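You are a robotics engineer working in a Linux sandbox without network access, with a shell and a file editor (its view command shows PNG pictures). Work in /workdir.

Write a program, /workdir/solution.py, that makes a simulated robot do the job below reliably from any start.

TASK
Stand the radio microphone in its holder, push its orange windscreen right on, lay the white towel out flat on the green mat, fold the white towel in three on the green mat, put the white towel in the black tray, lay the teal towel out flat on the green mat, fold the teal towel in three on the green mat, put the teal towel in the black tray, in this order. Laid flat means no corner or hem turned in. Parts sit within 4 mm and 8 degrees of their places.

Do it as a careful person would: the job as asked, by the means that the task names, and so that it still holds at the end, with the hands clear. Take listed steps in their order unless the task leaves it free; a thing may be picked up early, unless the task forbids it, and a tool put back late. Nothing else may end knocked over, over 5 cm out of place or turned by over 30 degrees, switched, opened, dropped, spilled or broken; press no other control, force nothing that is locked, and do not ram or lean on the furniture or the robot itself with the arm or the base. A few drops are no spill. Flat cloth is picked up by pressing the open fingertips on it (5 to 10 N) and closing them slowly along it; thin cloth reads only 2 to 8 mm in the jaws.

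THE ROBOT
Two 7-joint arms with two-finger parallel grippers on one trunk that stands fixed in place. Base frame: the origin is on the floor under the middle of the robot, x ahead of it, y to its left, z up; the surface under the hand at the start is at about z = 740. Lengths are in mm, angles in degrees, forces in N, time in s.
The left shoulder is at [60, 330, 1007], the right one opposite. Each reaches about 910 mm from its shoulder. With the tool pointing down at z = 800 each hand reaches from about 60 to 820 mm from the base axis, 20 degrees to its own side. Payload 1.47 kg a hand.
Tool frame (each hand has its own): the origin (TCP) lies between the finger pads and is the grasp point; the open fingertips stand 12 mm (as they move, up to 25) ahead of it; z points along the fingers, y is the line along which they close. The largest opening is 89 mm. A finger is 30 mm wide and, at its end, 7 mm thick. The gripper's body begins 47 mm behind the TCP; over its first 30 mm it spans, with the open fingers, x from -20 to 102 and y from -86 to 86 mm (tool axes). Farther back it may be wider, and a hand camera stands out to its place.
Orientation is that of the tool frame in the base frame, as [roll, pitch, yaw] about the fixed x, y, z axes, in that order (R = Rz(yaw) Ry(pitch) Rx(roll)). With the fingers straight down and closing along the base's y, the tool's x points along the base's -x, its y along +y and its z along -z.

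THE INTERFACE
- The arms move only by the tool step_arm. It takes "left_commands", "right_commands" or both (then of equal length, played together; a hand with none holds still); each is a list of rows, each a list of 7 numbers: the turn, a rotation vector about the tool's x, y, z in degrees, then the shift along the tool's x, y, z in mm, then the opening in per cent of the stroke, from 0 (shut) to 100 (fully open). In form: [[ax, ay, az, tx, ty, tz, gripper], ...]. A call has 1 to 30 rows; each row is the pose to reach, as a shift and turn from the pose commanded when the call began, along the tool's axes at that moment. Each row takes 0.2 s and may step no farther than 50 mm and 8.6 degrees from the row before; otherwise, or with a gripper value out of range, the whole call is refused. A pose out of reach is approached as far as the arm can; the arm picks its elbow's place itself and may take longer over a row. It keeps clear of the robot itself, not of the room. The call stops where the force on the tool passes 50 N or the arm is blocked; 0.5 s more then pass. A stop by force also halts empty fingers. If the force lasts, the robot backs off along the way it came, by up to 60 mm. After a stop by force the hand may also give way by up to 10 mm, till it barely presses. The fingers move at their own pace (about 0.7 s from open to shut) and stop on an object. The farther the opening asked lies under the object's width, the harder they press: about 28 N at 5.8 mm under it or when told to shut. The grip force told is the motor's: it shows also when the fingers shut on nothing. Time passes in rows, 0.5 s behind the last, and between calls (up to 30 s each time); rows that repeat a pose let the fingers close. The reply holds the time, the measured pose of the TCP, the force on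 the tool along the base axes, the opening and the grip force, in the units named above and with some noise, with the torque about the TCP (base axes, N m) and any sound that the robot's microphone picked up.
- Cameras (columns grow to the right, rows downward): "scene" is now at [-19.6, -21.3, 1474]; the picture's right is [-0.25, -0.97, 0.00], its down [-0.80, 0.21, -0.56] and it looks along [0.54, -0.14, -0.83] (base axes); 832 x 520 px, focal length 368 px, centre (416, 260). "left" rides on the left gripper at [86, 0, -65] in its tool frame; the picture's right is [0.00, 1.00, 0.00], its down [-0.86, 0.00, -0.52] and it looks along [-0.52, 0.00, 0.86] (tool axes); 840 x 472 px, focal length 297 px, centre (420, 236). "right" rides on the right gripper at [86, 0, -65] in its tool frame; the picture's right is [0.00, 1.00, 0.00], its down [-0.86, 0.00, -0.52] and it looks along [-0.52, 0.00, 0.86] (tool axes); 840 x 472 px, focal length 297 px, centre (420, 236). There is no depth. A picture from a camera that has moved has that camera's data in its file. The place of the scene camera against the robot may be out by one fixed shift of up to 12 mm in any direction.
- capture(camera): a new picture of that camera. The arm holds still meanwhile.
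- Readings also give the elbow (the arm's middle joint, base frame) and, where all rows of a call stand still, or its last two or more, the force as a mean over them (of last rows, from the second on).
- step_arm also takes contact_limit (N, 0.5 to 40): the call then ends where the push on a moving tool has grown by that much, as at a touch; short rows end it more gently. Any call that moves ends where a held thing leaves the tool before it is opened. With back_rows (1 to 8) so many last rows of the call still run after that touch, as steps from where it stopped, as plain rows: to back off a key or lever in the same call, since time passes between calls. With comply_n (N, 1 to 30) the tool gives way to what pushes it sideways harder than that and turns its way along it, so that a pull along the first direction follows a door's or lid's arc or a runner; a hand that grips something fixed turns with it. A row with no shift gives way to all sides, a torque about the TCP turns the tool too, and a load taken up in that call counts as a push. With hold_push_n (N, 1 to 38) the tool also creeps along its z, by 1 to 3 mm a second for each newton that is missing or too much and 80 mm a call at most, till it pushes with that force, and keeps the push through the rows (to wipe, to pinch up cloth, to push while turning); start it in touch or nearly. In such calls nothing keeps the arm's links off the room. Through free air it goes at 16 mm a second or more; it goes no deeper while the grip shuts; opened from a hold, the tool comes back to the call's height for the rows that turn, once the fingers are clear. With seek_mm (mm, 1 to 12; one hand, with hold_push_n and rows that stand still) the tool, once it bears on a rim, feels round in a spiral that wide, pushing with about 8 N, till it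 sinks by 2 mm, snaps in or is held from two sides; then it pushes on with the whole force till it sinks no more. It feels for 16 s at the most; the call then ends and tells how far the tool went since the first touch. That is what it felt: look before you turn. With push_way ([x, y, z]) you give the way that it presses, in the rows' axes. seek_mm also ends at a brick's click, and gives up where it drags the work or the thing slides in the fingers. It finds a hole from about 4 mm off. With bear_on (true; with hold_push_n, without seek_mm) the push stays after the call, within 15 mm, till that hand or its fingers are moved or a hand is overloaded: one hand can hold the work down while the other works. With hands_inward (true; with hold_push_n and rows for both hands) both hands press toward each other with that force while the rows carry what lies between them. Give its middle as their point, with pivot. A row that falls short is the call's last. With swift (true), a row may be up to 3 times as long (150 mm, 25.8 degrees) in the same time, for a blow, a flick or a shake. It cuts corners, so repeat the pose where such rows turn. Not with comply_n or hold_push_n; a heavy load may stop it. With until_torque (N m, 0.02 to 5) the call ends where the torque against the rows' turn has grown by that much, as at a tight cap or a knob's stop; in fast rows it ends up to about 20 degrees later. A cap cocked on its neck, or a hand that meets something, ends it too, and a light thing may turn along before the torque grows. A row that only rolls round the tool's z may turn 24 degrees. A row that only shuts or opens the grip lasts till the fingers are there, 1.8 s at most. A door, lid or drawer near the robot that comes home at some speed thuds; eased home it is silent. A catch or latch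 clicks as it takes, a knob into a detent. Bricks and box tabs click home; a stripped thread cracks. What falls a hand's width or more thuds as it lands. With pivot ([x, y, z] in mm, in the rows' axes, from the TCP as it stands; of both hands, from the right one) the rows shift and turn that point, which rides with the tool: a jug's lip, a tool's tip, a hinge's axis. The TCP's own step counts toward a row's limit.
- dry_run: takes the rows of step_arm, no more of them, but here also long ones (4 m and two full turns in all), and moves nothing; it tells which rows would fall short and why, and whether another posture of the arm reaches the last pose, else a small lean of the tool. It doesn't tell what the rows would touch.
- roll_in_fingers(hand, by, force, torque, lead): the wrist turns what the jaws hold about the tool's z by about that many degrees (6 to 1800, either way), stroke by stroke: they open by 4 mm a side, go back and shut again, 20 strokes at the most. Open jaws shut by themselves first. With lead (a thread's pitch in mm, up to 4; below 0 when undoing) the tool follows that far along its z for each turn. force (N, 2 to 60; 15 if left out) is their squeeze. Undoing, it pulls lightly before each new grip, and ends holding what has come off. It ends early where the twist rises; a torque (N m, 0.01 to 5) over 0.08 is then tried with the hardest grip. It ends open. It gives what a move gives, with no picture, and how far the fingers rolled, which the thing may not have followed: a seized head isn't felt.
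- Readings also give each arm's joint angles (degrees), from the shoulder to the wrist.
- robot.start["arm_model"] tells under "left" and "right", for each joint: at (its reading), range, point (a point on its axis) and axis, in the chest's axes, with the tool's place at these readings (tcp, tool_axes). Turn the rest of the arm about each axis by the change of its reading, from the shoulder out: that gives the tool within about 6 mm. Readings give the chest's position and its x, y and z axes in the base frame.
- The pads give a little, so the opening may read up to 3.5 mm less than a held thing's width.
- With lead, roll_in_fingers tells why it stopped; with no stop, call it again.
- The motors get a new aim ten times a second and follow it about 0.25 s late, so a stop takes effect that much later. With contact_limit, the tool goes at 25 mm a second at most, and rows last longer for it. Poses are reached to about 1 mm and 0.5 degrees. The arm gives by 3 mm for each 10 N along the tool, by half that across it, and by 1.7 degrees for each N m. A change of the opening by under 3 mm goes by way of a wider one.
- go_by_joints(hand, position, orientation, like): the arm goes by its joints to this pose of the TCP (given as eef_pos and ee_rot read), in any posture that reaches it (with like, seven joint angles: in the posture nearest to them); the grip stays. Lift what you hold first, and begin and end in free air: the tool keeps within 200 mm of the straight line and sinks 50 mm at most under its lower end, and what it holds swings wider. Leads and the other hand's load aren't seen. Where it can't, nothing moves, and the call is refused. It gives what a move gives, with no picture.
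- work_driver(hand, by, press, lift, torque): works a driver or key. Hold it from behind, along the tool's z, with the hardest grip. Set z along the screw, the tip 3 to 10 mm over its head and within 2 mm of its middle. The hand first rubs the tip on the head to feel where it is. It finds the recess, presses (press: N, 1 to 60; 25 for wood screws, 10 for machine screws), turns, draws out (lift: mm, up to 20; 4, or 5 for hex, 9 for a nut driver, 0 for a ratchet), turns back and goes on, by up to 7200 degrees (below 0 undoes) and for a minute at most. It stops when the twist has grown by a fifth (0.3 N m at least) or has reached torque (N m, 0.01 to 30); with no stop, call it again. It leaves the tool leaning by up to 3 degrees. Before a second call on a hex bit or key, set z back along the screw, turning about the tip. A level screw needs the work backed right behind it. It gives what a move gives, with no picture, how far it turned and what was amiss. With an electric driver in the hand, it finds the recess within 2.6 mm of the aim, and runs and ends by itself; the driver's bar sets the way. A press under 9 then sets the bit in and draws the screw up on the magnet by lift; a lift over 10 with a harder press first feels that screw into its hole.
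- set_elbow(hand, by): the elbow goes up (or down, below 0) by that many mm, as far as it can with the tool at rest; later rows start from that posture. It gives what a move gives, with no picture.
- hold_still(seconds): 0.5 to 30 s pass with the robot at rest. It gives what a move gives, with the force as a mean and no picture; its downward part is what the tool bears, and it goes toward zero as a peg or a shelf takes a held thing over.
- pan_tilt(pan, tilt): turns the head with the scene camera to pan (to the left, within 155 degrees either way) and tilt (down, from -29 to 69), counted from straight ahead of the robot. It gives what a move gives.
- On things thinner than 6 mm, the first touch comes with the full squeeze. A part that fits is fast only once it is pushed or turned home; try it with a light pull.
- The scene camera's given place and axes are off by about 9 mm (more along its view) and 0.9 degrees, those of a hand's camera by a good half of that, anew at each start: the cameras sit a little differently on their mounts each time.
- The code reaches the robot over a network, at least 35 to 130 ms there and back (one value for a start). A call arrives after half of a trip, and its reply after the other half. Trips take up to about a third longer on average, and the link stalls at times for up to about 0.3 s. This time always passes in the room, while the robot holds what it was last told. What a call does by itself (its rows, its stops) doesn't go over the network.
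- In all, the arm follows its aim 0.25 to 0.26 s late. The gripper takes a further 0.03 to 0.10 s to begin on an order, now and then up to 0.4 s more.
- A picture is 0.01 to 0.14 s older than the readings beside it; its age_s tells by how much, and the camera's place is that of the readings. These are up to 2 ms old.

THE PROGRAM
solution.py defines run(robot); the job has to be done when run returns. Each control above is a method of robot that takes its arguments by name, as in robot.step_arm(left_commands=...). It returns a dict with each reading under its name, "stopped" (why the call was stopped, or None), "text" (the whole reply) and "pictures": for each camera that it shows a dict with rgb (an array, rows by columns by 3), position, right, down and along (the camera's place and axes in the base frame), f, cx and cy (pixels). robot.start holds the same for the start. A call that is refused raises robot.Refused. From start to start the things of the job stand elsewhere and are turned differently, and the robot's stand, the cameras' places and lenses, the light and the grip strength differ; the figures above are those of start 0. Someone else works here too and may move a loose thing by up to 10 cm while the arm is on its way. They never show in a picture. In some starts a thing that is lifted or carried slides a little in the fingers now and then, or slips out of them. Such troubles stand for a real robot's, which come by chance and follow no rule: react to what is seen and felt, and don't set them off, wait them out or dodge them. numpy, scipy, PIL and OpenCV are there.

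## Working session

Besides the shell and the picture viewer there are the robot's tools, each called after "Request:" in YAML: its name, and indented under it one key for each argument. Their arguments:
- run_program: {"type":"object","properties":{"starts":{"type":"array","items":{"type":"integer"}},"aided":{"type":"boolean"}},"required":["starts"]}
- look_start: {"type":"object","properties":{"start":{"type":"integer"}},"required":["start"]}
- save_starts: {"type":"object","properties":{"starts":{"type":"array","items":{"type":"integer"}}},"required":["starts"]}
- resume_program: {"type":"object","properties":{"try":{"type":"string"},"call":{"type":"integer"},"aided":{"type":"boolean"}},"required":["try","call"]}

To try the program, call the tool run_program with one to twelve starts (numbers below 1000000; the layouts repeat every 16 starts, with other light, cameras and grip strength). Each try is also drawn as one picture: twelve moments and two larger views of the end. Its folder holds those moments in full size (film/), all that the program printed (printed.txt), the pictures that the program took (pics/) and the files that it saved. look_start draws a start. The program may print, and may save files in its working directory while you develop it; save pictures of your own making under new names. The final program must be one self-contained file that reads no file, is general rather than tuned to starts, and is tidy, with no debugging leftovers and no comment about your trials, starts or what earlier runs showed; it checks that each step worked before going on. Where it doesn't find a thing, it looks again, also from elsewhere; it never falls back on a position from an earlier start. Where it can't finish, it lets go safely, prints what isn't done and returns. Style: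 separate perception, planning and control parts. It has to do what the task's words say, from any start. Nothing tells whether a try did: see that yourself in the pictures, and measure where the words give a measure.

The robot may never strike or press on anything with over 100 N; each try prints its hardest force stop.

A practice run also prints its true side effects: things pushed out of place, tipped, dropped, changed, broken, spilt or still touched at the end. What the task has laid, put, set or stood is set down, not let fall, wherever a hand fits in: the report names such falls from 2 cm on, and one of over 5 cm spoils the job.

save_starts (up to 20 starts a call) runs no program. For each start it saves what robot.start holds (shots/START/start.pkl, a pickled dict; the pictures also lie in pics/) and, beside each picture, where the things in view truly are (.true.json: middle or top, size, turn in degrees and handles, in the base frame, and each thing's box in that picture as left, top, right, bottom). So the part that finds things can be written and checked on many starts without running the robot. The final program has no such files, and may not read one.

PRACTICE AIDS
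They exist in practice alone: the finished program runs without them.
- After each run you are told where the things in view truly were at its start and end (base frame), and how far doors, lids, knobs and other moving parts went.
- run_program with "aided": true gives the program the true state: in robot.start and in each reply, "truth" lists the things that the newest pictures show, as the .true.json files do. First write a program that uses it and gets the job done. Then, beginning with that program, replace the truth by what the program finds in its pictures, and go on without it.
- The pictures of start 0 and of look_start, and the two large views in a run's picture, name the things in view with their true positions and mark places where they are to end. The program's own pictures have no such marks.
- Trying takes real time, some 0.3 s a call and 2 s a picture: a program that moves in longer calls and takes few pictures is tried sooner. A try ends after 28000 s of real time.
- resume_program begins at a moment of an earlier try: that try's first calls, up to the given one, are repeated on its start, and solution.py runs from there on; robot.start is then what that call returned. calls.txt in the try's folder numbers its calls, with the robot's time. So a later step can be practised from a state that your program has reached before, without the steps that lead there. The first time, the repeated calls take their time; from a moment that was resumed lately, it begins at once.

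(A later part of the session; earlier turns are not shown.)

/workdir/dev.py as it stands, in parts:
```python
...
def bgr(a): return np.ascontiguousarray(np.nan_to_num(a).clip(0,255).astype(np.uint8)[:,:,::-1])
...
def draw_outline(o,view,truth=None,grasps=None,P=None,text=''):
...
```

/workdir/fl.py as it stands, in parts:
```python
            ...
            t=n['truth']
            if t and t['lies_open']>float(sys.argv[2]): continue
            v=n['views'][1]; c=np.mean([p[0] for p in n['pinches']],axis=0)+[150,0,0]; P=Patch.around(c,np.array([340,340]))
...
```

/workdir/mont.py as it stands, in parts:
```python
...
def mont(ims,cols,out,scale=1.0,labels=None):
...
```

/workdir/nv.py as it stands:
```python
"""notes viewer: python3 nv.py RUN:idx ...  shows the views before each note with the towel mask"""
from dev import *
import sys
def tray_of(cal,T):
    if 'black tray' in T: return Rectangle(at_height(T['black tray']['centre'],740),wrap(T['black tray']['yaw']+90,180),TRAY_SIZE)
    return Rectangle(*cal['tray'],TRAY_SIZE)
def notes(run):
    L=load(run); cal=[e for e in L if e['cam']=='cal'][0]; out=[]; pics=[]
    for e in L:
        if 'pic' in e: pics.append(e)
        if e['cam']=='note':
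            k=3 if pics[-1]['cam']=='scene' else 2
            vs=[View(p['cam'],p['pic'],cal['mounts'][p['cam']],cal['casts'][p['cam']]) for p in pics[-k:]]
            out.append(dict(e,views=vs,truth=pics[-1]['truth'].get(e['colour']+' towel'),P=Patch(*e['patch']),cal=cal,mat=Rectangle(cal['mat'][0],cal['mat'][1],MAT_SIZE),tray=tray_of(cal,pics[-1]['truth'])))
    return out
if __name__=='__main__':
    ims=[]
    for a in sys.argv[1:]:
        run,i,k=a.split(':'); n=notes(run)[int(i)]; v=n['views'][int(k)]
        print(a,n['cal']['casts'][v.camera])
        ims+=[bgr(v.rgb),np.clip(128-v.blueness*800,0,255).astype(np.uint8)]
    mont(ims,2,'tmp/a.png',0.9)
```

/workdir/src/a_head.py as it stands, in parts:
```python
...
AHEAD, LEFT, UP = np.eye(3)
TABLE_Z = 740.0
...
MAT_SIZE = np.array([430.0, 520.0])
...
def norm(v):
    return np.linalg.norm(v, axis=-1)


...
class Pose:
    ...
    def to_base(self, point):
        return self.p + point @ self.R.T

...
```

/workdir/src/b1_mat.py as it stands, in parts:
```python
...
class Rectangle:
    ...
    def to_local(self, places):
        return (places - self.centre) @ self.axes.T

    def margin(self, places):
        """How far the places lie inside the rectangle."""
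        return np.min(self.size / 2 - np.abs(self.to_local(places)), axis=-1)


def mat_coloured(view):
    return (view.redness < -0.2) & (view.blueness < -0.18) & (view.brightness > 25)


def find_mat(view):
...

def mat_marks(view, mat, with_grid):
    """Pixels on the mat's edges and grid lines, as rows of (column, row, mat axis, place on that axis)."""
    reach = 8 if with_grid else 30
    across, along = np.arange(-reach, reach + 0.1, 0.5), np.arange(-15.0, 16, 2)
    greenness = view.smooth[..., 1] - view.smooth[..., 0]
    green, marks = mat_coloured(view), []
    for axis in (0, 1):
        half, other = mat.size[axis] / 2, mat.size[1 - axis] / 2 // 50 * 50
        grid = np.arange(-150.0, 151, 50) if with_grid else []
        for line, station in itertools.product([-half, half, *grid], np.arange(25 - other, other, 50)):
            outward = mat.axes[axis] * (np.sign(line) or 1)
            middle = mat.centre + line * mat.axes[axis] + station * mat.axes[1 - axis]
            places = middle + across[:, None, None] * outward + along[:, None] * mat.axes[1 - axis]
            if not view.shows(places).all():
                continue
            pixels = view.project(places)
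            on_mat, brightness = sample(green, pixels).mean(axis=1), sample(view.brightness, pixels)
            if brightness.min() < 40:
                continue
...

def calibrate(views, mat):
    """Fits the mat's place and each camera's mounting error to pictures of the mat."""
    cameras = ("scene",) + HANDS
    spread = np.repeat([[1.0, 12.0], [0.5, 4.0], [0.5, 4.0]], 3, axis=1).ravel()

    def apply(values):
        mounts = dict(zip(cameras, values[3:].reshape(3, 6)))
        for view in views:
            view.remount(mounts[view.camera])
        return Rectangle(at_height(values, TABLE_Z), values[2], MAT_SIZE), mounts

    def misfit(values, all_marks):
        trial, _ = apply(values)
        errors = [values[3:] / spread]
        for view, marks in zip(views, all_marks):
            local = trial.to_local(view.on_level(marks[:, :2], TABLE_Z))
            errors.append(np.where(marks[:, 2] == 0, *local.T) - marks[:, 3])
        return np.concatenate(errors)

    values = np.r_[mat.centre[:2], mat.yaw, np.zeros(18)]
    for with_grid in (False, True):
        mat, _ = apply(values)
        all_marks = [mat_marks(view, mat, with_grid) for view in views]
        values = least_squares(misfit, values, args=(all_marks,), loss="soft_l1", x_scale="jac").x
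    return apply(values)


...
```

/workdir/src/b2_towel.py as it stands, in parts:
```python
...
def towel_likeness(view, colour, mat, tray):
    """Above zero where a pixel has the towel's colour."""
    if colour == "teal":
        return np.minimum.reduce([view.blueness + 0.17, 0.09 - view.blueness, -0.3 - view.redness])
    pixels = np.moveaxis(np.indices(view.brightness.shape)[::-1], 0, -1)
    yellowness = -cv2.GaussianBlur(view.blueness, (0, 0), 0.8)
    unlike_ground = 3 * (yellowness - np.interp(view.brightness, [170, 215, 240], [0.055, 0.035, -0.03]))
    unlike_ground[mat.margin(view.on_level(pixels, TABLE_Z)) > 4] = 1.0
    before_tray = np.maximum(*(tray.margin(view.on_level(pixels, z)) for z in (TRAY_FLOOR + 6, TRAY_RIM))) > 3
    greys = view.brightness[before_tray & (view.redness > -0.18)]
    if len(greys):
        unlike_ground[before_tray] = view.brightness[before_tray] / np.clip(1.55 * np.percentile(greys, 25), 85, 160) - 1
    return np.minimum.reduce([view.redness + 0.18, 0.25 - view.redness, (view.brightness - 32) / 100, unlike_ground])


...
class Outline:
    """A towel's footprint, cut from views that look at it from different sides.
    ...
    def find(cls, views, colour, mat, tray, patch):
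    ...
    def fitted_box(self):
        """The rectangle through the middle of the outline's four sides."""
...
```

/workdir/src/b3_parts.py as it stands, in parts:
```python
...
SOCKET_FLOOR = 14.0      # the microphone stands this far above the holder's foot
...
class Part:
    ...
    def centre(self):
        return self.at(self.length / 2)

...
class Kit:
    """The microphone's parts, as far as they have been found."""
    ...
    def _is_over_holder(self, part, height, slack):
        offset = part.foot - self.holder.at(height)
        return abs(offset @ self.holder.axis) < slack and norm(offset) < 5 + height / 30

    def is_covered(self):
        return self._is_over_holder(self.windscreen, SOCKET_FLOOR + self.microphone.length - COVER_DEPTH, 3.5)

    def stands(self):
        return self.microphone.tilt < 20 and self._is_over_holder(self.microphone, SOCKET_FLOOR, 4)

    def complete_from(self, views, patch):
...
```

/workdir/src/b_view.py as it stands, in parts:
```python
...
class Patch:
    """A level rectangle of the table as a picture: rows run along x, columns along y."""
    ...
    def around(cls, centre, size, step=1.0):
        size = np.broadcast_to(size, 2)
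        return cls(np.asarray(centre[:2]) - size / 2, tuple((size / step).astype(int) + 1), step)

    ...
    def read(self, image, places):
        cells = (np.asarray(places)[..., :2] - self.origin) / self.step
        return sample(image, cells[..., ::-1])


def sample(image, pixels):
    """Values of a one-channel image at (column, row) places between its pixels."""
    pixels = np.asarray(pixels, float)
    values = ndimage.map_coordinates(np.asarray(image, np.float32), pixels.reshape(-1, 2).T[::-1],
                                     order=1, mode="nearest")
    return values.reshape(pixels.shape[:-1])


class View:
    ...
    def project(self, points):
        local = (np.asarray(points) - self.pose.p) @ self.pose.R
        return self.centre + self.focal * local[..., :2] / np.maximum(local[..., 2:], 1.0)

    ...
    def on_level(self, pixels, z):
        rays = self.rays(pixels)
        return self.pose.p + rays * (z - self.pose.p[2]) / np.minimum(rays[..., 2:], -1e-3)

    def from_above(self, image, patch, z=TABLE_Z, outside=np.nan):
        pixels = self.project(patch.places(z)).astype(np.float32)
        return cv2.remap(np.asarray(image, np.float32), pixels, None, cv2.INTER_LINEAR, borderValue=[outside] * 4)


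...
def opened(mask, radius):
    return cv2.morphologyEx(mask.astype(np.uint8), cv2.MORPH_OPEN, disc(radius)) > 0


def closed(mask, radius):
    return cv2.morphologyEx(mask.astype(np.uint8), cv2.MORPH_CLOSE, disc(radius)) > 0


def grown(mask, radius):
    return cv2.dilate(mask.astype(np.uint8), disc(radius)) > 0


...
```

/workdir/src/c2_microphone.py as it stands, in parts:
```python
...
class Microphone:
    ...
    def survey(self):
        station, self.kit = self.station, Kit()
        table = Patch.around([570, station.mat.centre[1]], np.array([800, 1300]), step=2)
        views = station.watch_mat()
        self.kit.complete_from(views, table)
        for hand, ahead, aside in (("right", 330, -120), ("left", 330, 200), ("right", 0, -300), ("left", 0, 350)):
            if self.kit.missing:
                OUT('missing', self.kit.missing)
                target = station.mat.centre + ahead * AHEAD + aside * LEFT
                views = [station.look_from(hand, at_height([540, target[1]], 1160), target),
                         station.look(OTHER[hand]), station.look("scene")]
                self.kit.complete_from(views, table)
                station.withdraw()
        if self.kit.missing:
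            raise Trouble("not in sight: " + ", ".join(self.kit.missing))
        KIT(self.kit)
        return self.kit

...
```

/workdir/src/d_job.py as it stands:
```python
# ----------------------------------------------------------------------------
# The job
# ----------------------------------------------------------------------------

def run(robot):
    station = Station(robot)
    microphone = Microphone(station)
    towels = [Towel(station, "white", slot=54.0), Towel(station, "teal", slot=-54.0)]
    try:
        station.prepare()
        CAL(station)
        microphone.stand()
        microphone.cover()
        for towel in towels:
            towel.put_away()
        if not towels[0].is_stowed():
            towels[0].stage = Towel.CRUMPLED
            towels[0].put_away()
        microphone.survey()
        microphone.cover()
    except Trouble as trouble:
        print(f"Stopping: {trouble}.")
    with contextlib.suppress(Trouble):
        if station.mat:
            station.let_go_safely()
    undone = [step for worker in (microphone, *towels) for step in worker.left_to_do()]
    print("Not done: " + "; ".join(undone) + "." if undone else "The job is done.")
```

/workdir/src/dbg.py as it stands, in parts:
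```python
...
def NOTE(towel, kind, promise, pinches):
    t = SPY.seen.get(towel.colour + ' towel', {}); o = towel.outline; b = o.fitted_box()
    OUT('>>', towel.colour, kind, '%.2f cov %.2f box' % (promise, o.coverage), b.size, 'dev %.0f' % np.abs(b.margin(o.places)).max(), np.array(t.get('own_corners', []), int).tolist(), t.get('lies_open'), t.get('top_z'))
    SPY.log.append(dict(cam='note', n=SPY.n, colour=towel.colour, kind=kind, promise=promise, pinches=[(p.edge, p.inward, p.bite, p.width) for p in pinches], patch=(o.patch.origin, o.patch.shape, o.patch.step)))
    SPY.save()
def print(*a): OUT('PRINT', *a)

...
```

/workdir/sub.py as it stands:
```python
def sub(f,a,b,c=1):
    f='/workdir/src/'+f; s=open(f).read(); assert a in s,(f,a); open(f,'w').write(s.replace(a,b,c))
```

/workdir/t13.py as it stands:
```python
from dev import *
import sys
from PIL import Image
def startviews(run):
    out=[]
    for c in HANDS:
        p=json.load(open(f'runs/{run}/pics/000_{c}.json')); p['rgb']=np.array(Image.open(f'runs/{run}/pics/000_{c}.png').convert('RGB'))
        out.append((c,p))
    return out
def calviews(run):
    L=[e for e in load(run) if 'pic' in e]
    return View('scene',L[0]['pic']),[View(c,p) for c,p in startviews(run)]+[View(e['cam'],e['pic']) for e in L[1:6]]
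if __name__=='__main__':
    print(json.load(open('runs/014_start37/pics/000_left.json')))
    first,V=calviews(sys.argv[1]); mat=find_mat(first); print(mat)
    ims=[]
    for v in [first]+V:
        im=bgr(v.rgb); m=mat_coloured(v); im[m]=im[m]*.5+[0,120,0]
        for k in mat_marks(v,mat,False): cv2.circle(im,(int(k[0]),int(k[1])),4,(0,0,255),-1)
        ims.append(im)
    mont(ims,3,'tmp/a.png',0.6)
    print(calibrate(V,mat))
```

```bash
cd /workdir; cat src/p1_towel.py; cat sub.py; ls runs | cut -c1-3 | uniq -c | tr '\n' ' '
```

```text
def look_pose(eye, target, camera_side):
    """The pose from which the hand camera at `eye` sees `target` in the part that the fingers leave free."""
    R = tool_axes(target - eye, camera_side) @ turn([0, 16, 0])
    return Pose(eye - R @ HAND_CAMERA, R)


def leaning(pose, shoulder):
    """The pose, then ever more leaning ones with the fingertips at the same place."""
    outward = level(pose.p - shoulder)
    axis = np.cross(unit(outward), UP)
    yield pose
    for lean in (4, 8, 12, 17, 22, 27, 32, 38, 45):
        tilted = pose.turned(axis * (lean if norm(outward) > 400 else -lean), pose.tip)
        yield tilted.shifted(12 * np.sin(np.radians(lean)) * UP)


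# ----------------------------------------------------------------------------
# Planning: where to take a towel and how to move it
# ----------------------------------------------------------------------------

CORNER_INSET = 20.0
TUBS_AHEAD = 180.0               # the tubs on either side begin this far ahead of the mat's middle
LOW = TABLE_Z + TIP + 7          # height of the TCP with the fingertips just above a layer or two of cloth
CURTAIN = TABLE_Z + TIP + 305    # with the towel hanging free from two corners
DANGLE = TABLE_Z + TIP + 440     # with it hanging free from one


@dataclass
class Pinch:
    """One finger comes down outside `edge`, the other `bite` inside it."""
    edge: np.ndarray
    inward: np.ndarray
    bite: float = 38.0
    width: float = 42.0
    dip: float = 0.0         # degrees by which the outer finger stands lower

    @property
    def middle(self):
        return self.edge + (self.bite - self.width / 2) * self.inward

    def poses(self):
        """The hand just above the cloth, with its camera to either side."""
        for side in (90, -90):
            pose = Pose(at_height(self.middle, LOW + 0.4 * self.dip), pointing_down(azimuth(self.inward) + side))
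            yield pose.turned(self.dip * np.cross(self.inward, UP), pose.tip)

    def has_room(self, pose, outline, mat, tray):
        """Whether the fingers land on the table, off the tray's rim and other cloth, and the hand clears tubs and walls."""
        corners = pose.to_base(box_corners(hand_boxes(self.width)))
        fingers, (ahead, aside) = corners[[0, 2]], np.moveaxis(mat.to_local(corners), -1, 0)
        return bool(abs(mat.to_local(fingers)[..., 0] + 30).max() < 215 and abs(tray.margin(fingers)).min() > 14
                    and not outline.patch.read(outline.other_cloth, fingers).any()
                    and np.all(abs(aside) < np.where(ahead > TUBS_AHEAD, 340, 750)))


def hand_clearance(first, second):
    """The room between two nearly shut hands at these poses."""
    boxes = hand_boxes(30.0)
    lattice = np.moveaxis(np.mgrid[0:1:4j, 0:1:4j, 0:1:4j], 0, -1).reshape(-1, 1, 3)
    local = second.to_tool(first.to_base(boxes[:, 0] + lattice * (boxes[:, 1] - boxes[:, 0]))).reshape(-1, 1, 3)
    return norm(local - np.clip(local, boxes[:, 0], boxes[:, 1])).min()


def centre_of(pinches):
    return np.mean([pinch.middle for pinch in pinches], axis=0)


def hand_choices(pinches, mat):
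    """The ways to give the pinches to the hands."""
    if len(pinches) == 1:
        return [{"left" if pinches[0].edge[1] > mat.centre[1] + 230 else "right": pinches[0]}]
    return [dict(zip(HANDS, order)) for order in itertools.permutations(sorted(pinches, key=lambda pinch: -pinch.edge[1]))
            if order[0].edge[1] > order[1].edge[1] - 60]


def tip_pinch(outline, place):
    """A pinch at a point that sticks out of the outline."""
    cloth = outline.patch.place(np.argwhere(outline.mask)[::7])
    return Pinch(place, unit(cloth[norm(cloth - place) < 50].mean(axis=0) - place), 48.0, 48.0)


def hem_trust(hem):
    return np.interp(np.mean(hem.heights < 5), [0.2, 0.7], [0.3, 1.0])


def two_hand_options(outline):
    """(promise, kind, pinches) for each way to lift the towel with both hands.

    Two neighbouring corners open it fully. A corner with a long piece of its hem, or with
    a place beside the opposite corner, leaves a whole hem in the open for the next lift.
    """
    corners = [corner for corner in outline.corners if corner.trust > 0.1]
    for corner, hem in ((corner, hem) for corner in corners for hem in corner.hems):
        trust = corner.trust ** 0.5 * hem_trust(hem)
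        if hem.length >= 175:
            yield (trust * np.interp(hem.length, [175, 260, 290], [0.55, 0.85, 1.0]), "hem",
                   [Pinch(*hem.at(CORNER_INSET)), Pinch(*hem.at(hem.length - CORNER_INSET))])
        far = outline.places[np.argmax(norm(outline.places - corner.place))]
        if hem.length >= 55 and norm(far - corner.place) > 325:
            far_trust = max([0.6] + [other.trust for other in corners if norm(other.place - far) < 25])
            yield (trust * far_trust * np.interp(hem.length, [55, 110], [0.35, 0.6]), "skew",
                   [Pinch(*hem.at(min(hem.length - 15, 125))), tip_pinch(outline, far)])
    for first, second in itertools.permutations(corners, 2):
        line, hems = second.place - first.place, (first.hems[0], second.hems[1])
        skew = max(angle_between(hem.at(30)[0] - hem.places[0], way * line) for hem, way in zip(hems, (1, -1)))
        yield ((first.trust * second.trust) ** 0.5 * np.interp(skew, [20, 65], [1, 0])
               * np.interp(norm(line), [150, 170, 280, 312, 320], [0, 0.7, 1.1, 1.1, 0]), "corners",
               [Pinch(*hem.at(CORNER_INSET)) for hem in hems])


def one_hand_options(outline):
    """(promise, kind, pinches) for hanging the towel from one place, best a corner."""
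    reach = norm(outline.places - outline.centre)
    for corner in outline.corners:
        yield (0.1 + 0.1 * corner.trust ** 0.5 * norm(corner.place - outline.centre) / reach.max(), "hang",
               [Pinch(corner.place, corner.inward, 48.0, 48.0)])
    for index in np.flatnonzero(reach == ndimage.maximum_filter1d(reach, 25, mode="wrap")):
        yield 0.125 * reach[index] / reach.max(), "hang", [tip_pinch(outline, outline.places[index])]


def side_pinches(outline, box, axis, end, stations, **shape):
    """Pinches on one side of a rectangular outline, at `stations` along that side."""
    inward = -end * box.axes[axis]
    side = outline.places[outline.inward @ inward > 0.5]
    along = box.to_local(side)[:, 1 - axis]
    return [Pinch(side[np.argmin(abs(along - station))], inward, **shape) for station in stations]


def hanging_way(hand, pose, mat):
    """Hangs the towel from one hand beside the mat, then draws it out across the mat."""
    start = mat.centre + (240 if hand == "left" else -400) * LEFT - 15 * AHEAD
    end = mat.centre - 190 * SIDE[hand] * LEFT - 15 * AHEAD
    trailing = pointing_down(0)
    return [Pose(at_height(0.7 * pose.p + 0.3 * start, 1120), pose.R), Pose(at_height(start, DANGLE), trailing),
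            Pose(at_height(0.93 * end + 0.07 * start, LOW + 20), trailing), Pose(at_height(end, LOW + 3), trailing)]


def spreading_way(hand, pose, pinches, middle):
    """Turns the line between the hands across the mat as they rise, then draws the towel out toward its held edge."""
    line = level(pinches["left"].middle - pinches["right"].middle)
    centre = pinches["right"].middle + line / 2
    twist = wrap(90 - azimuth(line))
    forward = AHEAD * (-1 if (turn(twist * UP) @ sum(pinch.inward for pinch in pinches.values()))[0] > 0 else 1)
    camera = azimuth(pose.R[:, 0]) + twist
    if abs(wrap(camera - 90, 180)) < 50:
        camera -= wrap(camera - 90, 180)
    slack_span = np.clip(norm(line) - 24, min(norm(line), 195), 300)
    way, fractions = [pose.at_height(880)], (1 / 3, 2 / 3, 1)
    for f, rising in zip(fractions, between(way[0], Pose(CURTAIN * UP, pointing_down(camera)), fractions)):
        half = SIDE[hand] * heading(azimuth(line) + f * twist) * (norm(line) + f * (slack_span - norm(line))) / 2
        way.append(Pose(at_height(centre + f * (middle - 195 * forward - centre) + half, rising.p[2]), rising.R))
    return way + [way[-1].shifted(run * forward).at_height(z) for run, z in ((280, LOW + 18), (320, LOW))]


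def folding_way(pose, pinch, travel):
    """An arc that brings the pinched hem `travel` inward, once it has sprung flat."""
    radius, way = travel / 2 - pinch.bite, []
    for angle, rise in ((45, 8), (90, 11), (135, 15), (180, 18)):
        run = travel / 2 - radius * np.cos(np.radians(angle))
        height = TABLE_Z + rise + 0.85 * radius * np.sin(np.radians(angle))
        way.append(tip_pose(at_height(pinch.edge + run * pinch.inward, height), pose.R))
    return way


def stowing_way(pose, strip, tray, slot, mat):
    """Lifts the strip, carries it over its slot in the tray and lowers it; near the tubs the hand leans back."""
    there = pose.turned((tray.yaw - strip.yaw) * UP, strip.centre).shifted(tray.to_base([slot, 0]) - strip.centre)
    cameras = mat.to_local(tray.to_base([[slot + 110, 120], [slot + 110, -120]]))
    there = there.turned(-np.interp(cameras[:, 0].max() - TUBS_AHEAD, [-20, 40], [0, 20]) * LEFT, there.tip)
    return [pose.at_height(860), there.at_height(860), there.at_height(LOW + 8)]


def sub(f,a,b,c=1):
    f='/workdir/src/'+f; s=open(f).read(); assert a in s,(f,a); open(f,'w').write(s.replace(a,b,c))
      1 002       3 003       4 004       8 005       1 006       1 007      12 008       3 009       4 010       8 011       1 012      12 013      12 014 
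```

```bash
cd /workdir; cp src/b1_mat.py tmp/b1_mat_old.py; python3 - <<'EOF'
from sub import sub
s=open('src/b1_mat.py').read()
a=s.index('def mat_marks'); b=s.index('def calibrate')
new='''def rough_marks(view, mat):
    """Pixels on the rim of the green area, as rows of (column, row, mat axis, place on that axis)."""
    green = opened(closed(mat_coloured(view), 3), 3)
    pixels = np.argwhere(green & grown(~green, 1))[::15, ::-1]
    local = mat.to_local(view.on_level(pixels, TABLE_Z))
    inset = mat.size / 2 - abs(local)
    axis = inset.argmin(axis=1)
    line = np.sign(np.where(axis == 0, *local.T)) * mat.size[axis] / 2
    return np.column_stack([pixels, axis, line])[(abs(inset.min(axis=1)) < 60) & (inset.max(axis=1) > 70)]


def fine_marks(view, mat):
    """Pixels on the mat's edges and grid lines, in the same form, once the mat is known to a few mm."""
    across, along = np.arange(-8, 8.1, 0.5), np.arange(-15.0, 16, 2)
    greenness = view.smooth[..., 1] - view.smooth[..., 0]
    green, marks = mat_coloured(view), []
    for axis in (0, 1):
        half, other = mat.size[axis] / 2, mat.size[1 - axis] / 2 // 50 * 50
        for line, station in itertools.product([-half, half, *range(-150, 151, 50)], np.arange(25 - other, other, 50)):
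'''
old=s[a:b]; tail=old[old.index('            outward = mat.axes'):]
s=s[:a]+new+tail+s[b:]
s=s.replace('''    for with_grid in (False, True):
        mat, _ = apply(values)
        all_marks = [mat_marks(view, mat, with_grid) for view in views]
''','''    for find_marks in (rough_marks, fine_marks, fine_marks):
        mat, _ = apply(values)
        all_marks = [find_marks(view, mat) for view in views]
''')
open('src/b1_mat.py','w').write(s)
EOF
cat > t14.py <<'EOF'
from t13 import *
import time
rng=np.random.default_rng(0)
for d in sys.argv[1:]:
    run=d[5:]
    try: first,V=calviews(run)
    except Exception as e: print(run,'skip',e); continue
    mat0=find_mat(first); t=time.time(); mat,M=calibrate(V,mat0); t=time.time()-t
    st=[]
    for v in V:
        k=fine_marks(v,mat); l=mat.to_local(v.on_level(k[:,:2],740)); e=np.where(k[:,2]==0,*l.T)-k[:,3]; st.append('%d/%.1f'%(len(e),np.median(abs(e)) if len(e) else 0))
    w=[]
    for sh in ((-45,0,0),(45,0,2),(0,45,-2)):
        m2,_=calibrate(V,Rectangle(mat.centre+[sh[0],sh[1],0],sh[2],MAT_SIZE)); w.append(round(float(norm(m2.centre-mat.centre)),1))
    print(run,np.round(mat0.centre[:2]),mat.centre[:2],'%.2f'%mat.yaw,*st,w,'%.1fs'%t,flush=True)
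EOF
python3 t14.py runs/014_* > tmp/o1.txt & python3 t14.py runs/013_* > tmp/o2.txt; wait; cat tmp/o1.txt tmp/o2.txt
```

```text
014_start32 [ 433. -165.] [ 424.5 -169.4] -0.02 2/1.7 135/0.1 61/0.3 120/0.2 134/0.2 135/0.2 146/0.2 [0.0, 0.0, 0.0] 1.2s
014_start33 [423. -67.] [425.6 -69.4] 0.21 111/0.2 98/0.3 103/0.4 128/0.1 141/0.4 134/0.2 151/0.3 [0.0, 0.0, 0.0] 1.1s
014_start36 [434. -91.] [424.6 -70. ] 0.02 111/0.2 126/0.2 93/0.2 126/0.2 139/0.3 141/0.3 155/0.2 [0.0, 0.0, 0.0] 1.4s
014_start37 [396. -68.] [425.4 -69.3] 0.14 137/0.1 122/0.2 95/0.3 116/0.2 137/0.2 137/0.2 154/0.3 [0.0, 0.0, 0.0] 1.7s
014_start39 [ 420. -158.] [ 425.4 -169.4] -0.13 95/0.2 101/0.2 77/0.3 123/0.1 143/0.3 138/0.2 149/0.3 [0.0, 0.0, 0.0] 0.9s
014_start41 [450. -64.] [425.  -68.8] 0.15 104/0.2 121/0.1 90/0.3 126/0.2 138/0.2 142/0.2 154/0.3 [0.0, 0.0, 0.0] 1.2s
014_start42 [ 448. -128.] [ 424.8 -119.5] 0.19 139/0.3 137/0.2 87/0.3 121/0.1 132/0.3 144/0.2 158/0.2 [0.0, 0.0, 0.0] 1.0s
014_start43 [412. -42.] [424.9 -19.9] -0.13 149/0.1 53/0.1 111/0.2 111/0.1 139/0.2 143/0.2 155/0.2 [0.0, 0.0, 0.0] 0.9s
014_start44 [458. -30.] [425.5 -20.3] -0.02 88/0.2 29/0.4 118/0.2 112/0.2 136/0.2 135/0.3 150/0.3 [0.0, 0.0, 0.0] 1.8s
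014_start45 [432. -33.] [425.  -20.4] -0.11 45/0.2 122/0.1 106/0.2 113/0.1 134/0.3 146/0.2 155/0.2 [0.0, 0.0, 0.0] 2.1s
014_start46 [ 424. -108.] [ 424.7 -119.7] -0.10 83/0.2 117/0.2 85/0.2 122/0.2 138/0.2 140/0.2 155/0.2 [0.0, 0.0, 0.0] 1.1s
014_start47 [416. -38.] [425.2 -69.5] -0.01 116/0.3 139/0.4 99/0.3 120/0.2 139/0.4 124/0.2 154/0.1 [0.0, 0.0, 0.0] 2.4s
013_start0 [ 435. -176.] [ 424.9 -169.6] 0.03 27/0.5 135/0.2 69/0.3 118/0.2 132/0.2 135/0.2 150/0.2 [0.0, 0.0, 0.0] 1.3s
013_start1 [419. -76.] [424.7 -69.6] -0.01 110/0.2 125/0.1 92/0.2 120/0.2 126/0.3 138/0.2 150/0.2 [0.0, 0.0, 0.0] 1.1s
013_start11 [403. -15.] [424.5 -19.6] -0.09 116/0.1 26/0.3 108/0.2 113/0.2 138/0.2 139/0.2 158/0.1 [0.0, 0.0, 0.0] 1.0s
013_start12 [423. -22.] [425.  -20.3] 0.16 146/0.3 117/0.3 115/0.3 114/0.2 139/0.4 147/0.3 152/0.3 [0.0, 0.0, 0.0] 1.7s
013_start15 [426. -49.] [425.1 -69.5] -0.11 111/0.3 123/0.2 105/0.2 116/0.2 140/0.3 127/0.2 152/0.2 [0.0, 0.0, 0.0] 1.0s
013_start2 [ 433. -112.] [ 424.8 -120.1] 0.13 113/0.2 62/0.2 86/0.3 120/0.3 144/0.3 140/0.2 156/0.1 [0.0, 0.0, 0.0] 1.4s
013_start3 [429. -98.] [ 425.8 -120.2] 0.04 110/0.2 104/0.2 86/0.2 122/0.2 141/0.3 134/0.2 154/0.2 [0.0, 0.0, 0.0] 1.3s
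013_start4 [432. -75.] [424.7 -69.9] 0.13 78/0.3 117/0.1 98/0.2 118/0.2 143/0.3 144/0.3 155/0.2 [0.0, 0.0, 0.0] 0.7s
013_start5 [429. -70.] [425.3 -69.5] 0.05 115/0.2 95/0.2 98/0.2 115/0.2 135/0.3 122/0.2 155/0.2 [0.0, 0.0, 0.0] 1.6s
013_start6 [ 433. -118.] [ 425.4 -119.8] 0.05 112/0.2 116/0.3 95/0.2 122/0.2 138/0.3 137/0.2 157/0.1 [0.0, 0.0, 0.0] 0.8s
013_start7 [ 419. -166.] [ 424.2 -169.8] -0.04 2/1.0 105/0.2 65/0.2 122/0.2 127/0.2 135/0.2 155/0.2 [0.0, 0.0, 0.0] 0.9s
013_start8 [ 428. -114.] [ 424.8 -120.2] 0.14 114/0.2 88/0.1 87/0.3 127/0.1 143/0.2 139/0.2 158/0.2 [0.0, 0.0, 0.0] 0.7s
```

```bash
cd /workdir; grep -E "^>> (KIT|LINE)|PRINT|missing" runs/014_start44/trace.txt | cut -c1-260; cat > t15.py <<'EOF'
from nv import *
ims=[]
for d in sorted(glob.glob('runs/014_*')):
    run=d[5:]
    for i,n in enumerate(notes(run)):
        if n['kind']=='end' and n['colour']=='teal':
            o=Outline.find(n['views'],n['colour'],n['mat'],n['tray'],n['P']); b=o.fitted_box()
            P=Patch.around(n['tray'].centre,np.array([330,420]))
            print(run,i,b.size,'dev %.0f'%np.abs(b.margin(o.places)).max(),'margin %.0f'%n['tray'].margin(o.places).min(),n['tray'].to_local(b.centre))
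            ims.append(draw_outline(o,n['views'][1],None,None,P,'%s:%d'%(run[9:],i)))
mont(ims,4,'tmp/a.png',0.9)
EOF
python3 t15.py
```

```text
>> KIT h [737.0, -137.0, 774.0] t12 [ 1.1 -0.7 -0.8] t12; m [657.0, -18.0, 764.0] t90 [ 0.5 -0.4 -0.5] t90; w [869.0, -25.0, 768.0] t0 [ 1.1 -1.4  0. ] t0;
PRINT Setting up the microphone: the part has moved; trying again.
>> KIT h [694.0, -222.0, 766.0] t0 [ 0.9 -1.9 -0.1] t0; m [657.0, -18.0, 764.0] t90 [ 0.7 -0.3 -0.6] t90; w [869.0, -25.0, 768.0] t0 [ 1.4 -1.4 -0. ] t0;
>> KIT h [694.0, -222.0, 766.0] t0 ; m [695.0, -224.0, 910.0] t0 ; w [869.0, -25.0, 768.0] t0 ;
>> LINE exp/seen/base/again [0.8 0.9 0.8] t1 [0.8 0.9 0.8] t1 [ 0.9 -1.9 -0.1] t0
>> KIT h [694.0, -223.0, 766.0] t0 [ 0.8 -1.3 -0.3] t0; m [694.0, -223.0, 849.0] t0 [ 0.8 -1.3 -0.3] t0; w [869.0, -25.0, 768.0] t0 [ 1.3 -1.4 -0.1] t0;
>> KIT h [694.0, -223.0, 766.0] t0 ; m [694.0, -223.0, 849.0] t0 ; w [694.0, -226.0, 994.0] t0 ;
>> LINE exp/seen/base/again [ 0.5 -0.3 -0.4] t1 [ 0.5 -0.3 -0.4] t1 [ 0.8 -1.3 -0.3] t0
>> KIT h [694.0, -223.0, 766.0] t0 [ 0.7 -1.4 -0. ] t0; m [694.0, -223.0, 849.0] t0 [ 0.7 -1.4 -0. ] t0; w [694.0, -223.0, 932.0] t0 [ 1.4 -1.2  0.2] t6;
>> KIT h [694.0, -223.0, 766.0] t0 [ 0.8 -1.4 -0.4] t0; m [694.0, -223.0, 849.0] t0 [-0.  -2.4 -0.1] t6; w [694.0, -223.0, 932.0] t0 [ 1.4 -1.3 -0. ] t6;
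PRINT Not done: stand the microphone in its holder; push its windscreen on.
014_start32 16 [ 72.6 261.2] dev 29 margin 6 [-58.5   0.9]
014_start32 29 [ 75.8 225.9] dev 55 margin 11 [-54.9  28.2]
014_start33 21 [ 85.1 292.6] dev 8 margin -2 [-68.6   3.1]
014_start36 13 [ 60.2 296.7] dev 39 margin 12 [-66.5   5. ]
014_start36 36 [ 97.  295.1] dev 6 margin -3 [-69.5   7. ]
014_start39 13 [ 92.5 297.5] dev 12 margin 8 [-61.1   7.9]
014_start41 15 [ 92.9 298.7] dev 13 margin 8 [-65.8   5.3]
014_start42 14 [ 84.2 304.1] dev 16 margin -2 [-63.7  -1.9]
014_start43 19 [104.  296.1] dev 8 margin 5 [-60.4   3.6]
014_start44 18 [ 97.6 296.7] dev 3 margin 7 [-61.6   3.3]
014_start45 14 [ 96.8 293.9] dev 8 margin 5 [-60.6   8.4]
014_start46 13 [ 96.5 298.1] dev 9 margin 3 [-62.6   6.5]
014_start47 29 [ 98.8 296. ] dev 5 margin 2 [-61.   5.]
```

View /workdir/tmp/a.png

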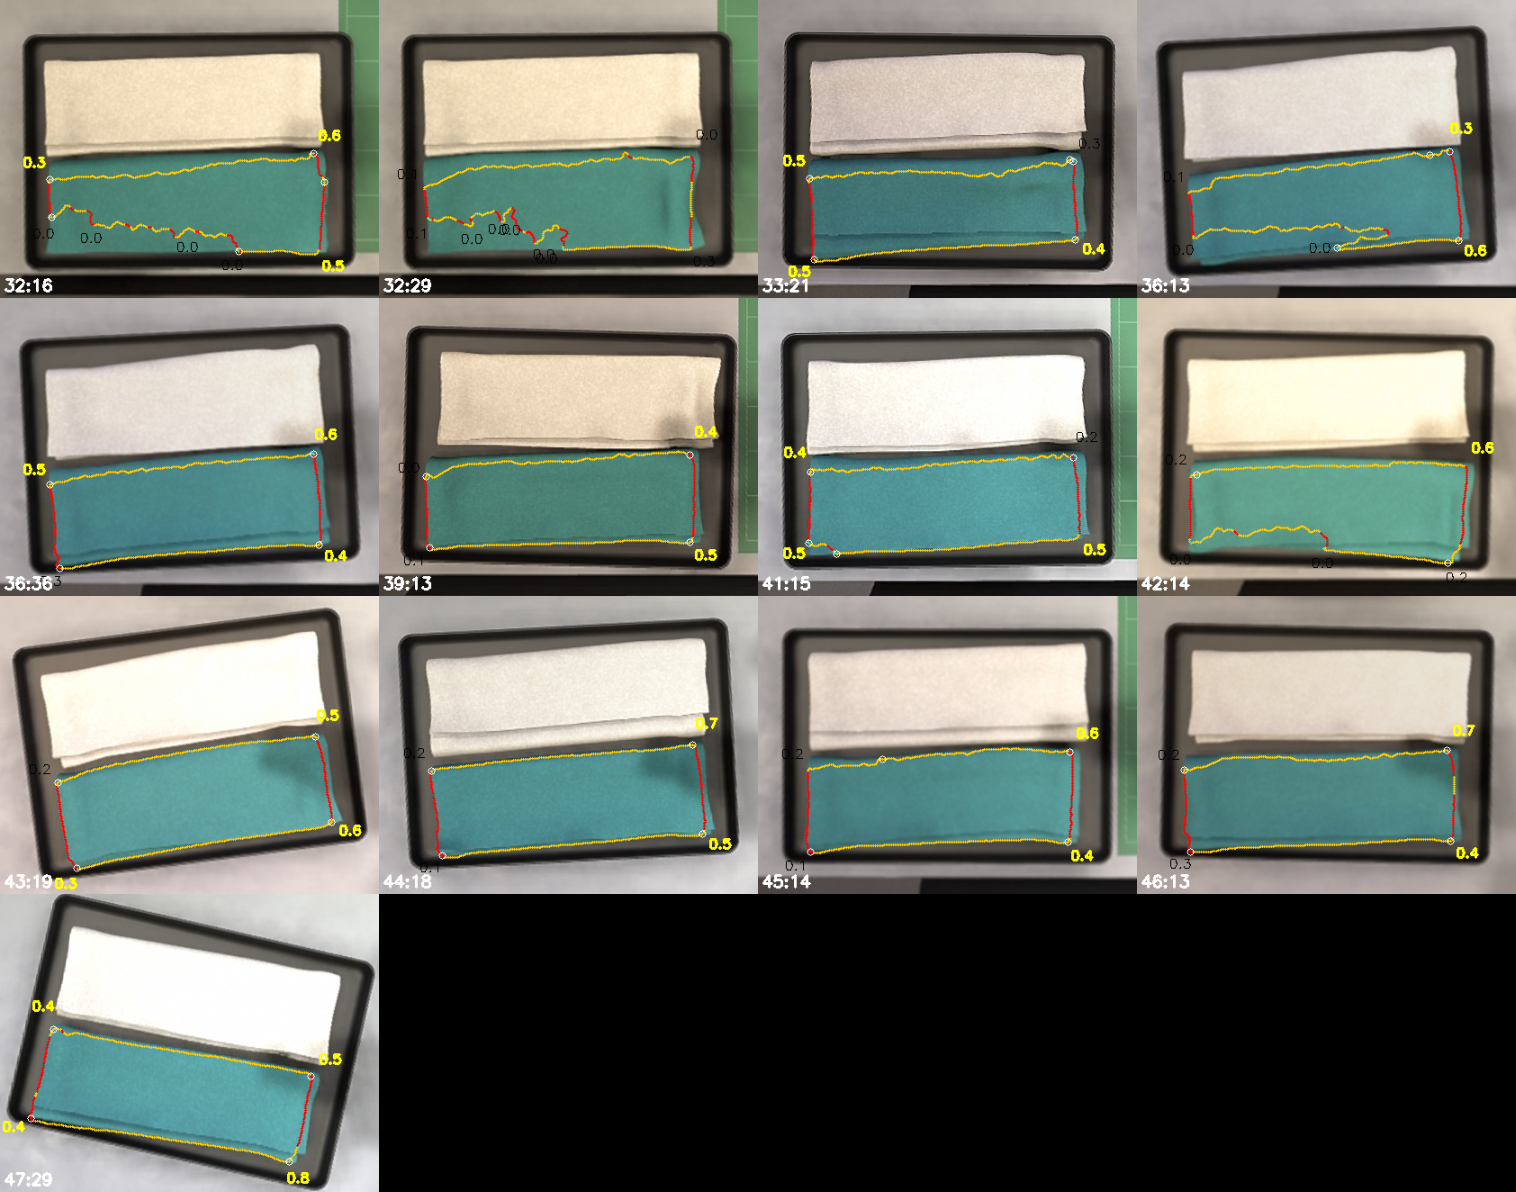

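```bash
cd /workdir; cat > t16.py <<'EOF'
from nv import *
np.set_printoptions(precision=2)
for d in sorted(glob.glob('runs/014_*')):
    run=d[5:]; N=notes(run); o=[]
    for i,n in enumerate(N):
        if n['kind']=='end' and n['colour']=='teal':
            g=np.mgrid[-90:-30:3,-130:130:3].reshape(2,-1).T; X=n['tray'].to_base(g)+12*UP
            for v in n['views']:
                u=v.project(X); o+=['T',np.percentile(sample(v.redness,u),[1,99]),np.percentile(sample(v.blueness,u),[1,99])]
            break
    if not N: continue
    n=N[2]; v=n['views'][-1]
    X=n['mat'].centre+np.c_[np.mgrid[250:350:3,-540:-460:3].reshape(2,-1).T,np.full(34*27,50)]
    u=v.project(X); r,b=sample(v.redness,u),sample(v.blueness,u); k=r<-0.3
    print(run[4:],*o,'B',v.camera,round(k.mean(),2),*([np.percentile(r[k],[1,50]),np.percentile(b[k],[1,50])] if k.any() else []))
EOF
python3 t16.py
```

```text
start32 T [-0.6  -0.58] [0.04 0.11] T [-0.61 -0.58] [-0.03 -0.01] B scene 0.08 [-0.41 -0.33] [0.31 0.38]
start33 T [-0.62 -0.57] [0.01 0.11] T [-0.62 -0.57] [0.   0.11] B scene 0.08 [-0.46 -0.35] [0.33 0.45]
start36 T [-0.6  -0.57] [0.03 0.1 ] T [-0.6  -0.57] [0.03 0.1 ] B scene 0.05 [-0.39 -0.33] [0.43 0.51]
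start39 T [-0.61 -0.58] [0.03 0.1 ] T [-0.61 -0.58] [-0.03 -0.02] B scene 0.06 [-0.39 -0.33] [0.36 0.43]
start41 T [-0.6  -0.57] [0.03 0.07] T [-0.6  -0.57] [0.03 0.07] B scene 0.1 [-0.47 -0.36] [0.35 0.47]
start42 T [-0.59 -0.56] [0.04 0.09] T [-0.58 -0.55] [-0.03 -0.01] B scene 0.11 [-0.43 -0.33] [0.31 0.41]
start43 T [-0.58 -0.55] [0.02 0.05] T [-0.57 -0.54] [0.01 0.06] B scene 0.07 [-0.45 -0.36] [0.38 0.49]
start44 T [-0.6  -0.57] [0.02 0.05] T [-0.6  -0.57] [0.01 0.06] B scene 0.15 [-0.47 -0.36] [0.33 0.45]
start45 T [-0.6  -0.57] [0.04 0.09] T [-0.61 -0.57] [0.04 0.09] B scene 0.22 [-0.44 -0.33] [0.35 0.45]
start46 T [-0.6  -0.56] [0.03 0.09] T [-0.6  -0.56] [0.03 0.09] B scene 0.04 [-0.43 -0.32] [0.34 0.43]
start47 T [-0.59 -0.56] [0.03 0.08] T [-0.59 -0.56] [0.03 0.08] B scene 0.12 [-0.51 -0.35] [0.33 0.45]
```

```bash
cd /workdir; python3 - <<'EOF'
from sub import sub
sub('b2_towel.py','0.09 - view.blueness','0.2 - view.blueness')
sub('d_job.py','slot=54.0','slot=58.0'); sub('d_job.py','slot=-54.0','slot=-50.0')
sub('b3_parts.py','''        return self.microphone.tilt < 20 and self._is_over_holder(self.microphone, SOCKET_FLOOR, 4)''',
'''        return self.is_covered() or self.microphone.tilt < 20 and self._is_over_holder(self.microphone, SOCKET_FLOOR, 4)''')
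sub('c2_microphone.py','''        station, self.kit = self.station, Kit()
''','''        station, earlier, self.kit = self.station, self.kit, Kit()
''')
sub('c2_microphone.py','''        self.kit.complete_from(views, table)
        for hand''','''        self.kit.complete_from(views, table)
        self.kit.board = self.kit.board or earlier and earlier.board
        for hand''')
EOF
python3 t15.py; cat fl.py; cat > t17.py <<'EOF'
from nv import *
ims=[]
for d in sorted(glob.glob('runs/'+sys.argv[1]+'_*')):
    run=d[5:]
    for i,n in enumerate(notes(run)):
        if n['kind']=='fold' and abs(n['promise']-175)<.01:
            o=Outline.find(n['views'],n['colour'],n['mat'],n['tray'],n['P']); b=o.fitted_box()
            c=b.to_base(np.array([[1,1],[1,-1],[-1,1],[-1,-1]])*b.size/2); m=[norm(o.places-x).min() for x in c]
            print(run,i,n['colour'][0],b.size,'dev %.1f'%np.abs(b.margin(o.places)).max(),np.array(m),'matmargin %.0f'%n['mat'].margin(o.places).min(),n['truth'] and (n['truth'].get('lies_open'),n['truth'].get('top_z')),'yaw %.0f'%b.yaw)
EOF
python3 t17.py 014
```

```text
014_start32 16 [106.9 302.9] dev 7 margin 6 [-61.2   5.3]
014_start32 29 [104.2 294.9] dev 5 margin 11 [-58.7  11.6]
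014_start33 21 [ 99.5 293.2] dev 9 margin -3 [-61.5   3.6]
014_start36 13 [ 99.9 297.2] dev 5 margin -0 [-63.2   5.4]
014_start36 36 [104.8 295.4] dev 5 margin -3 [-65.6   7.3]
014_start39 13 [ 97.6 297.5] dev 3 margin 8 [-58.5   8. ]
014_start41 15 [101.2 298.6] dev 5 margin 7 [-61.9   5.3]
014_start42 14 [101.3 304. ] dev 10 margin -2 [-65.5  -1.9]
014_start43 19 [104.2 296.3] dev 4 margin 6 [-60.4   3.5]
014_start44 18 [ 98.  296.9] dev 3 margin 7 [-61.4   3.3]
014_start45 14 [ 98.7 294. ] dev 6 margin 5 [-59.8   8.4]
014_start46 13 [ 98.8 298.3] dev 4 margin 3 [-61.4   6.5]
014_start47 29 [ 99.3 296.3] dev 5 margin 2 [-60.8   5. ]
from nv import *
ims=[]
for d in sorted(glob.glob('runs/'+sys.argv[1]+'*'),key=lambda d:int(d.split('start')[1])):
    N=notes(d[5:])
    for i,n in enumerate(N):
        if n['kind']=='fold' and N[i-1]['kind']!='fold':
            t=n['truth']
            if t and t['lies_open']>float(sys.argv[2]): continue
            v=n['views'][1]; c=np.mean([p[0] for p in n['pinches']],axis=0)+[150,0,0]; P=Patch.around(c,np.array([340,340]))
            im=bgr(v.from_above(v.rgb,P,743))[::-1,::-1].copy()
            cv2.putText(im,'%s:%d '%(d[14:],i)+('%s top %d'%(t['lies_open'],t['top_z']-740) if t else ''),(90,170),0,.6,(0,0,255),1); ims.append(im)
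mont(ims,5 if len(ims)<16 else 8,'tmp/a.png',0.9 if len(ims)<16 else .58)
014_start32 4 w [297.4 298.4] dev 5.3 [5.4 5.9 3.3 7.1] matmargin 62 (0.98, 749.0) yaw 0
014_start32 13 t [295.2 297.5] dev 6.3 [4.  6.8 3.2 6.1] matmargin 54 (1.0, 751.0) yaw -2
014_start32 26 t [297.9 295.8] dev 3.9 [3.2 4.3 4.3 5.6] matmargin 62 (1.0, 749.0) yaw 1
014_start33 5 w [294.8 297.7] dev 6.0 [6.2 3.1 2.7 1.9] matmargin 52 (1.0, 750.0) yaw -1
014_start33 18 t [296.  291.2] dev 5.6 [3.9 3.7 6.1 6.3] matmargin 64 (0.98, 749.0) yaw -1
014_start36 3 w [295.7 297.7] dev 5.5 [3.8 1.7 5.8 3.2] matmargin 52 (1.0, 748.0) yaw 1
014_start36 10 t [298.3 300.5] dev 3.8 [5.4 3.7 3.8 3.3] matmargin 63 (1.0, 749.0) yaw -0
014_start36 33 t [296.5 297.7] dev 9.0 [4.1 8.3 1.8 5.4] matmargin 54 (1.0, 754.0) yaw -1
014_start39 4 w [296.5 298.4] dev 5.5 [3.3 2.1 5.7 3. ] matmargin 58 (1.0, 748.0) yaw -1
014_start39 10 t [293.4 295.7] dev 6.3 [7.1 6.6 4.5 1. ] matmargin 34 (0.99, 755.0) yaw -3
014_start41 3 w [292.6 294.6] dev 8.4 [ 6.4  1.9  5.9 11.2] matmargin 56 (0.99, 758.0) yaw 3
014_start41 12 t [297. 298.] dev 9.9 [11.6  5.3  2.4  5.9] matmargin 42 (1.0, 752.0) yaw -2
014_start42 3 w [297.2 296.7] dev 4.2 [0.4 5.8 4.5 1.7] matmargin 53 (0.99, 750.0) yaw 1
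014_start42 11 t [297.3 297.3] dev 6.4 [4.1 8.9 1.6 7.7] matmargin 63 (1.0, 754.0) yaw -1
014_start43 8 w [297.8 297.5] dev 4.1 [1.8 5.9 5.4 1.6] matmargin 64 (0.99, 749.0) yaw 0
014_start43 16 t [294.  297.1] dev 7.0 [5.3 7.8 4.2 3. ] matmargin 53 (1.0, 750.0) yaw -2
014_start44 8 w [297.4 298.1] dev 6.4 [3.2 8.1 3.4 4.6] matmargin 60 (1.0, 749.0) yaw 0
014_start44 15 t [295.3 296.9] dev 5.8 [5.1 2.5 5.7 6. ] matmargin 60 (0.99, 750.0) yaw -0
014_start45 3 w [297.5 299.1] dev 5.3 [4.1 5.7 7.6 4.8] matmargin 60 (1.0, 752.0) yaw 1
014_start45 11 t [294.8 297.9] dev 6.7 [6.  7.9 3.3 4.3] matmargin 58 (0.99, 756.0) yaw -1
014_start46 3 w [298.8 298.8] dev 3.6 [4.7 1.6 1.6 4.3] matmargin 58 (1.0, 749.0) yaw 0
014_start46 10 t [296.7 296.9] dev 6.0 [8.6 5.2 2.3 4.6] matmargin 57 (1.0, 758.0) yaw 0
014_start47 10 w [294.3 294.2] dev 6.0 [2.5 5.1 5.5 0.7] matmargin 48 (0.99, 752.0) yaw -3
014_start47 26 t [296.1 296.2] dev 4.6 [3.6 3.6 1.3 6.8] matmargin 55 (1.0, 747.0) yaw -1
```

```bash
cd /workdir; cat > t18.py <<'EOF'
from nv import *
ims=[]
for a in sys.argv[1:]:
    run,i=a.split(':'); n=notes(run)[int(i)]; o=Outline.find(n['views'],n['colour'],n['mat'],n['tray'],n['P'])
    for v in n['views'][:2]:
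        P=Patch.around(o.centre,np.array([340,340]))
        im=bgr(v.from_above(v.rgb,P,743))[::-1,::-1].copy(); cv2.putText(im,a[9:]+' '+v.camera,(90,170),0,.6,(0,0,255),1); ims.append(im)
    print(a,n['truth'])
mont(ims,4,'tmp/a.png',1.1)
EOF
python3 t18.py 014_start41:3 014_start41:12 014_start46:10 014_start33:18 014_start32:4 014_start45:11
```

```text
014_start41:3 {'name': 'white towel', 'centre': [416.0, -18.0, 743.0], 'corners': [[271.0, 126.0, 743.0], [279.0, -165.0, 752.0], [567.0, -163.0, 743.0], [550.0, 134.0, 748.0]], 'top_z': 758.0, 'own_corners': [[567.0, -163.0, 743.0], [550.0, 134.0, 748.0], [271.0, 126.0, 743.0], [279.0, -165.0, 752.0]], 'lies_open': 0.99}
014_start41:12 {'name': 'teal towel', 'centre': [427.0, -6.0, 743.0], 'corners': [[278.0, -149.0, 743.0], [568.0, -159.0, 752.0], [579.0, 129.0, 744.0], [284.0, 149.0, 745.0]], 'top_z': 752.0, 'own_corners': [[284.0, 149.0, 745.0], [579.0, 129.0, 744.0], [568.0, -159.0, 752.0], [278.0, -149.0, 743.0]], 'lies_open': 1.0}
014_start46:10 {'name': 'teal towel', 'centre': [424.0, -67.0, 743.0], 'corners': [[274.0, 79.0, 743.0], [278.0, -214.0, 743.0], [571.0, -213.0, 743.0], [565.0, 80.0, 758.0]], 'top_z': 758.0, 'own_corners': [[278.0, -214.0, 743.0], [274.0, 79.0, 743.0], [565.0, 80.0, 758.0], [571.0, -213.0, 743.0]], 'lies_open': 1.0}
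014_start33:18 {'name': 'teal towel', 'centre': [423.0, -21.0, 743.0], 'corners': [[277.0, 121.0, 743.0], [278.0, -165.0, 748.0], [566.0, -172.0, 743.0], [571.0, 126.0, 744.0]], 'top_z': 749.0, 'own_corners': [[278.0, -165.0, 748.0], [566.0, -172.0, 743.0], [571.0, 126.0, 744.0], [277.0, 121.0, 743.0]], 'lies_open': 0.98}
014_start32:4 {'name': 'white towel', 'centre': [426.0, -122.0, 743.0], 'corners': [[278.0, 26.0, 746.0], [284.0, -270.0, 743.0], [576.0, -266.0, 743.0], [568.0, 24.0, 743.0]], 'top_z': 749.0, 'own_corners': [[568.0, 24.0, 743.0], [278.0, 26.0, 746.0], [284.0, -270.0, 743.0], [576.0, -266.0, 743.0]], 'lies_open': 0.98}
014_start45:11 {'name': 'teal towel', 'centre': [431.0, 6.0, 743.0], 'corners': [[282.0, -138.0, 743.0], [570.0, -142.0, 756.0], [580.0, 148.0, 743.0], [288.0, 160.0, 743.0]], 'top_z': 756.0, 'own_corners': [[288.0, 160.0, 743.0], [580.0, 148.0, 743.0], [570.0, -142.0, 756.0], [282.0, -138.0, 743.0]], 'lies_open': 0.99}
```

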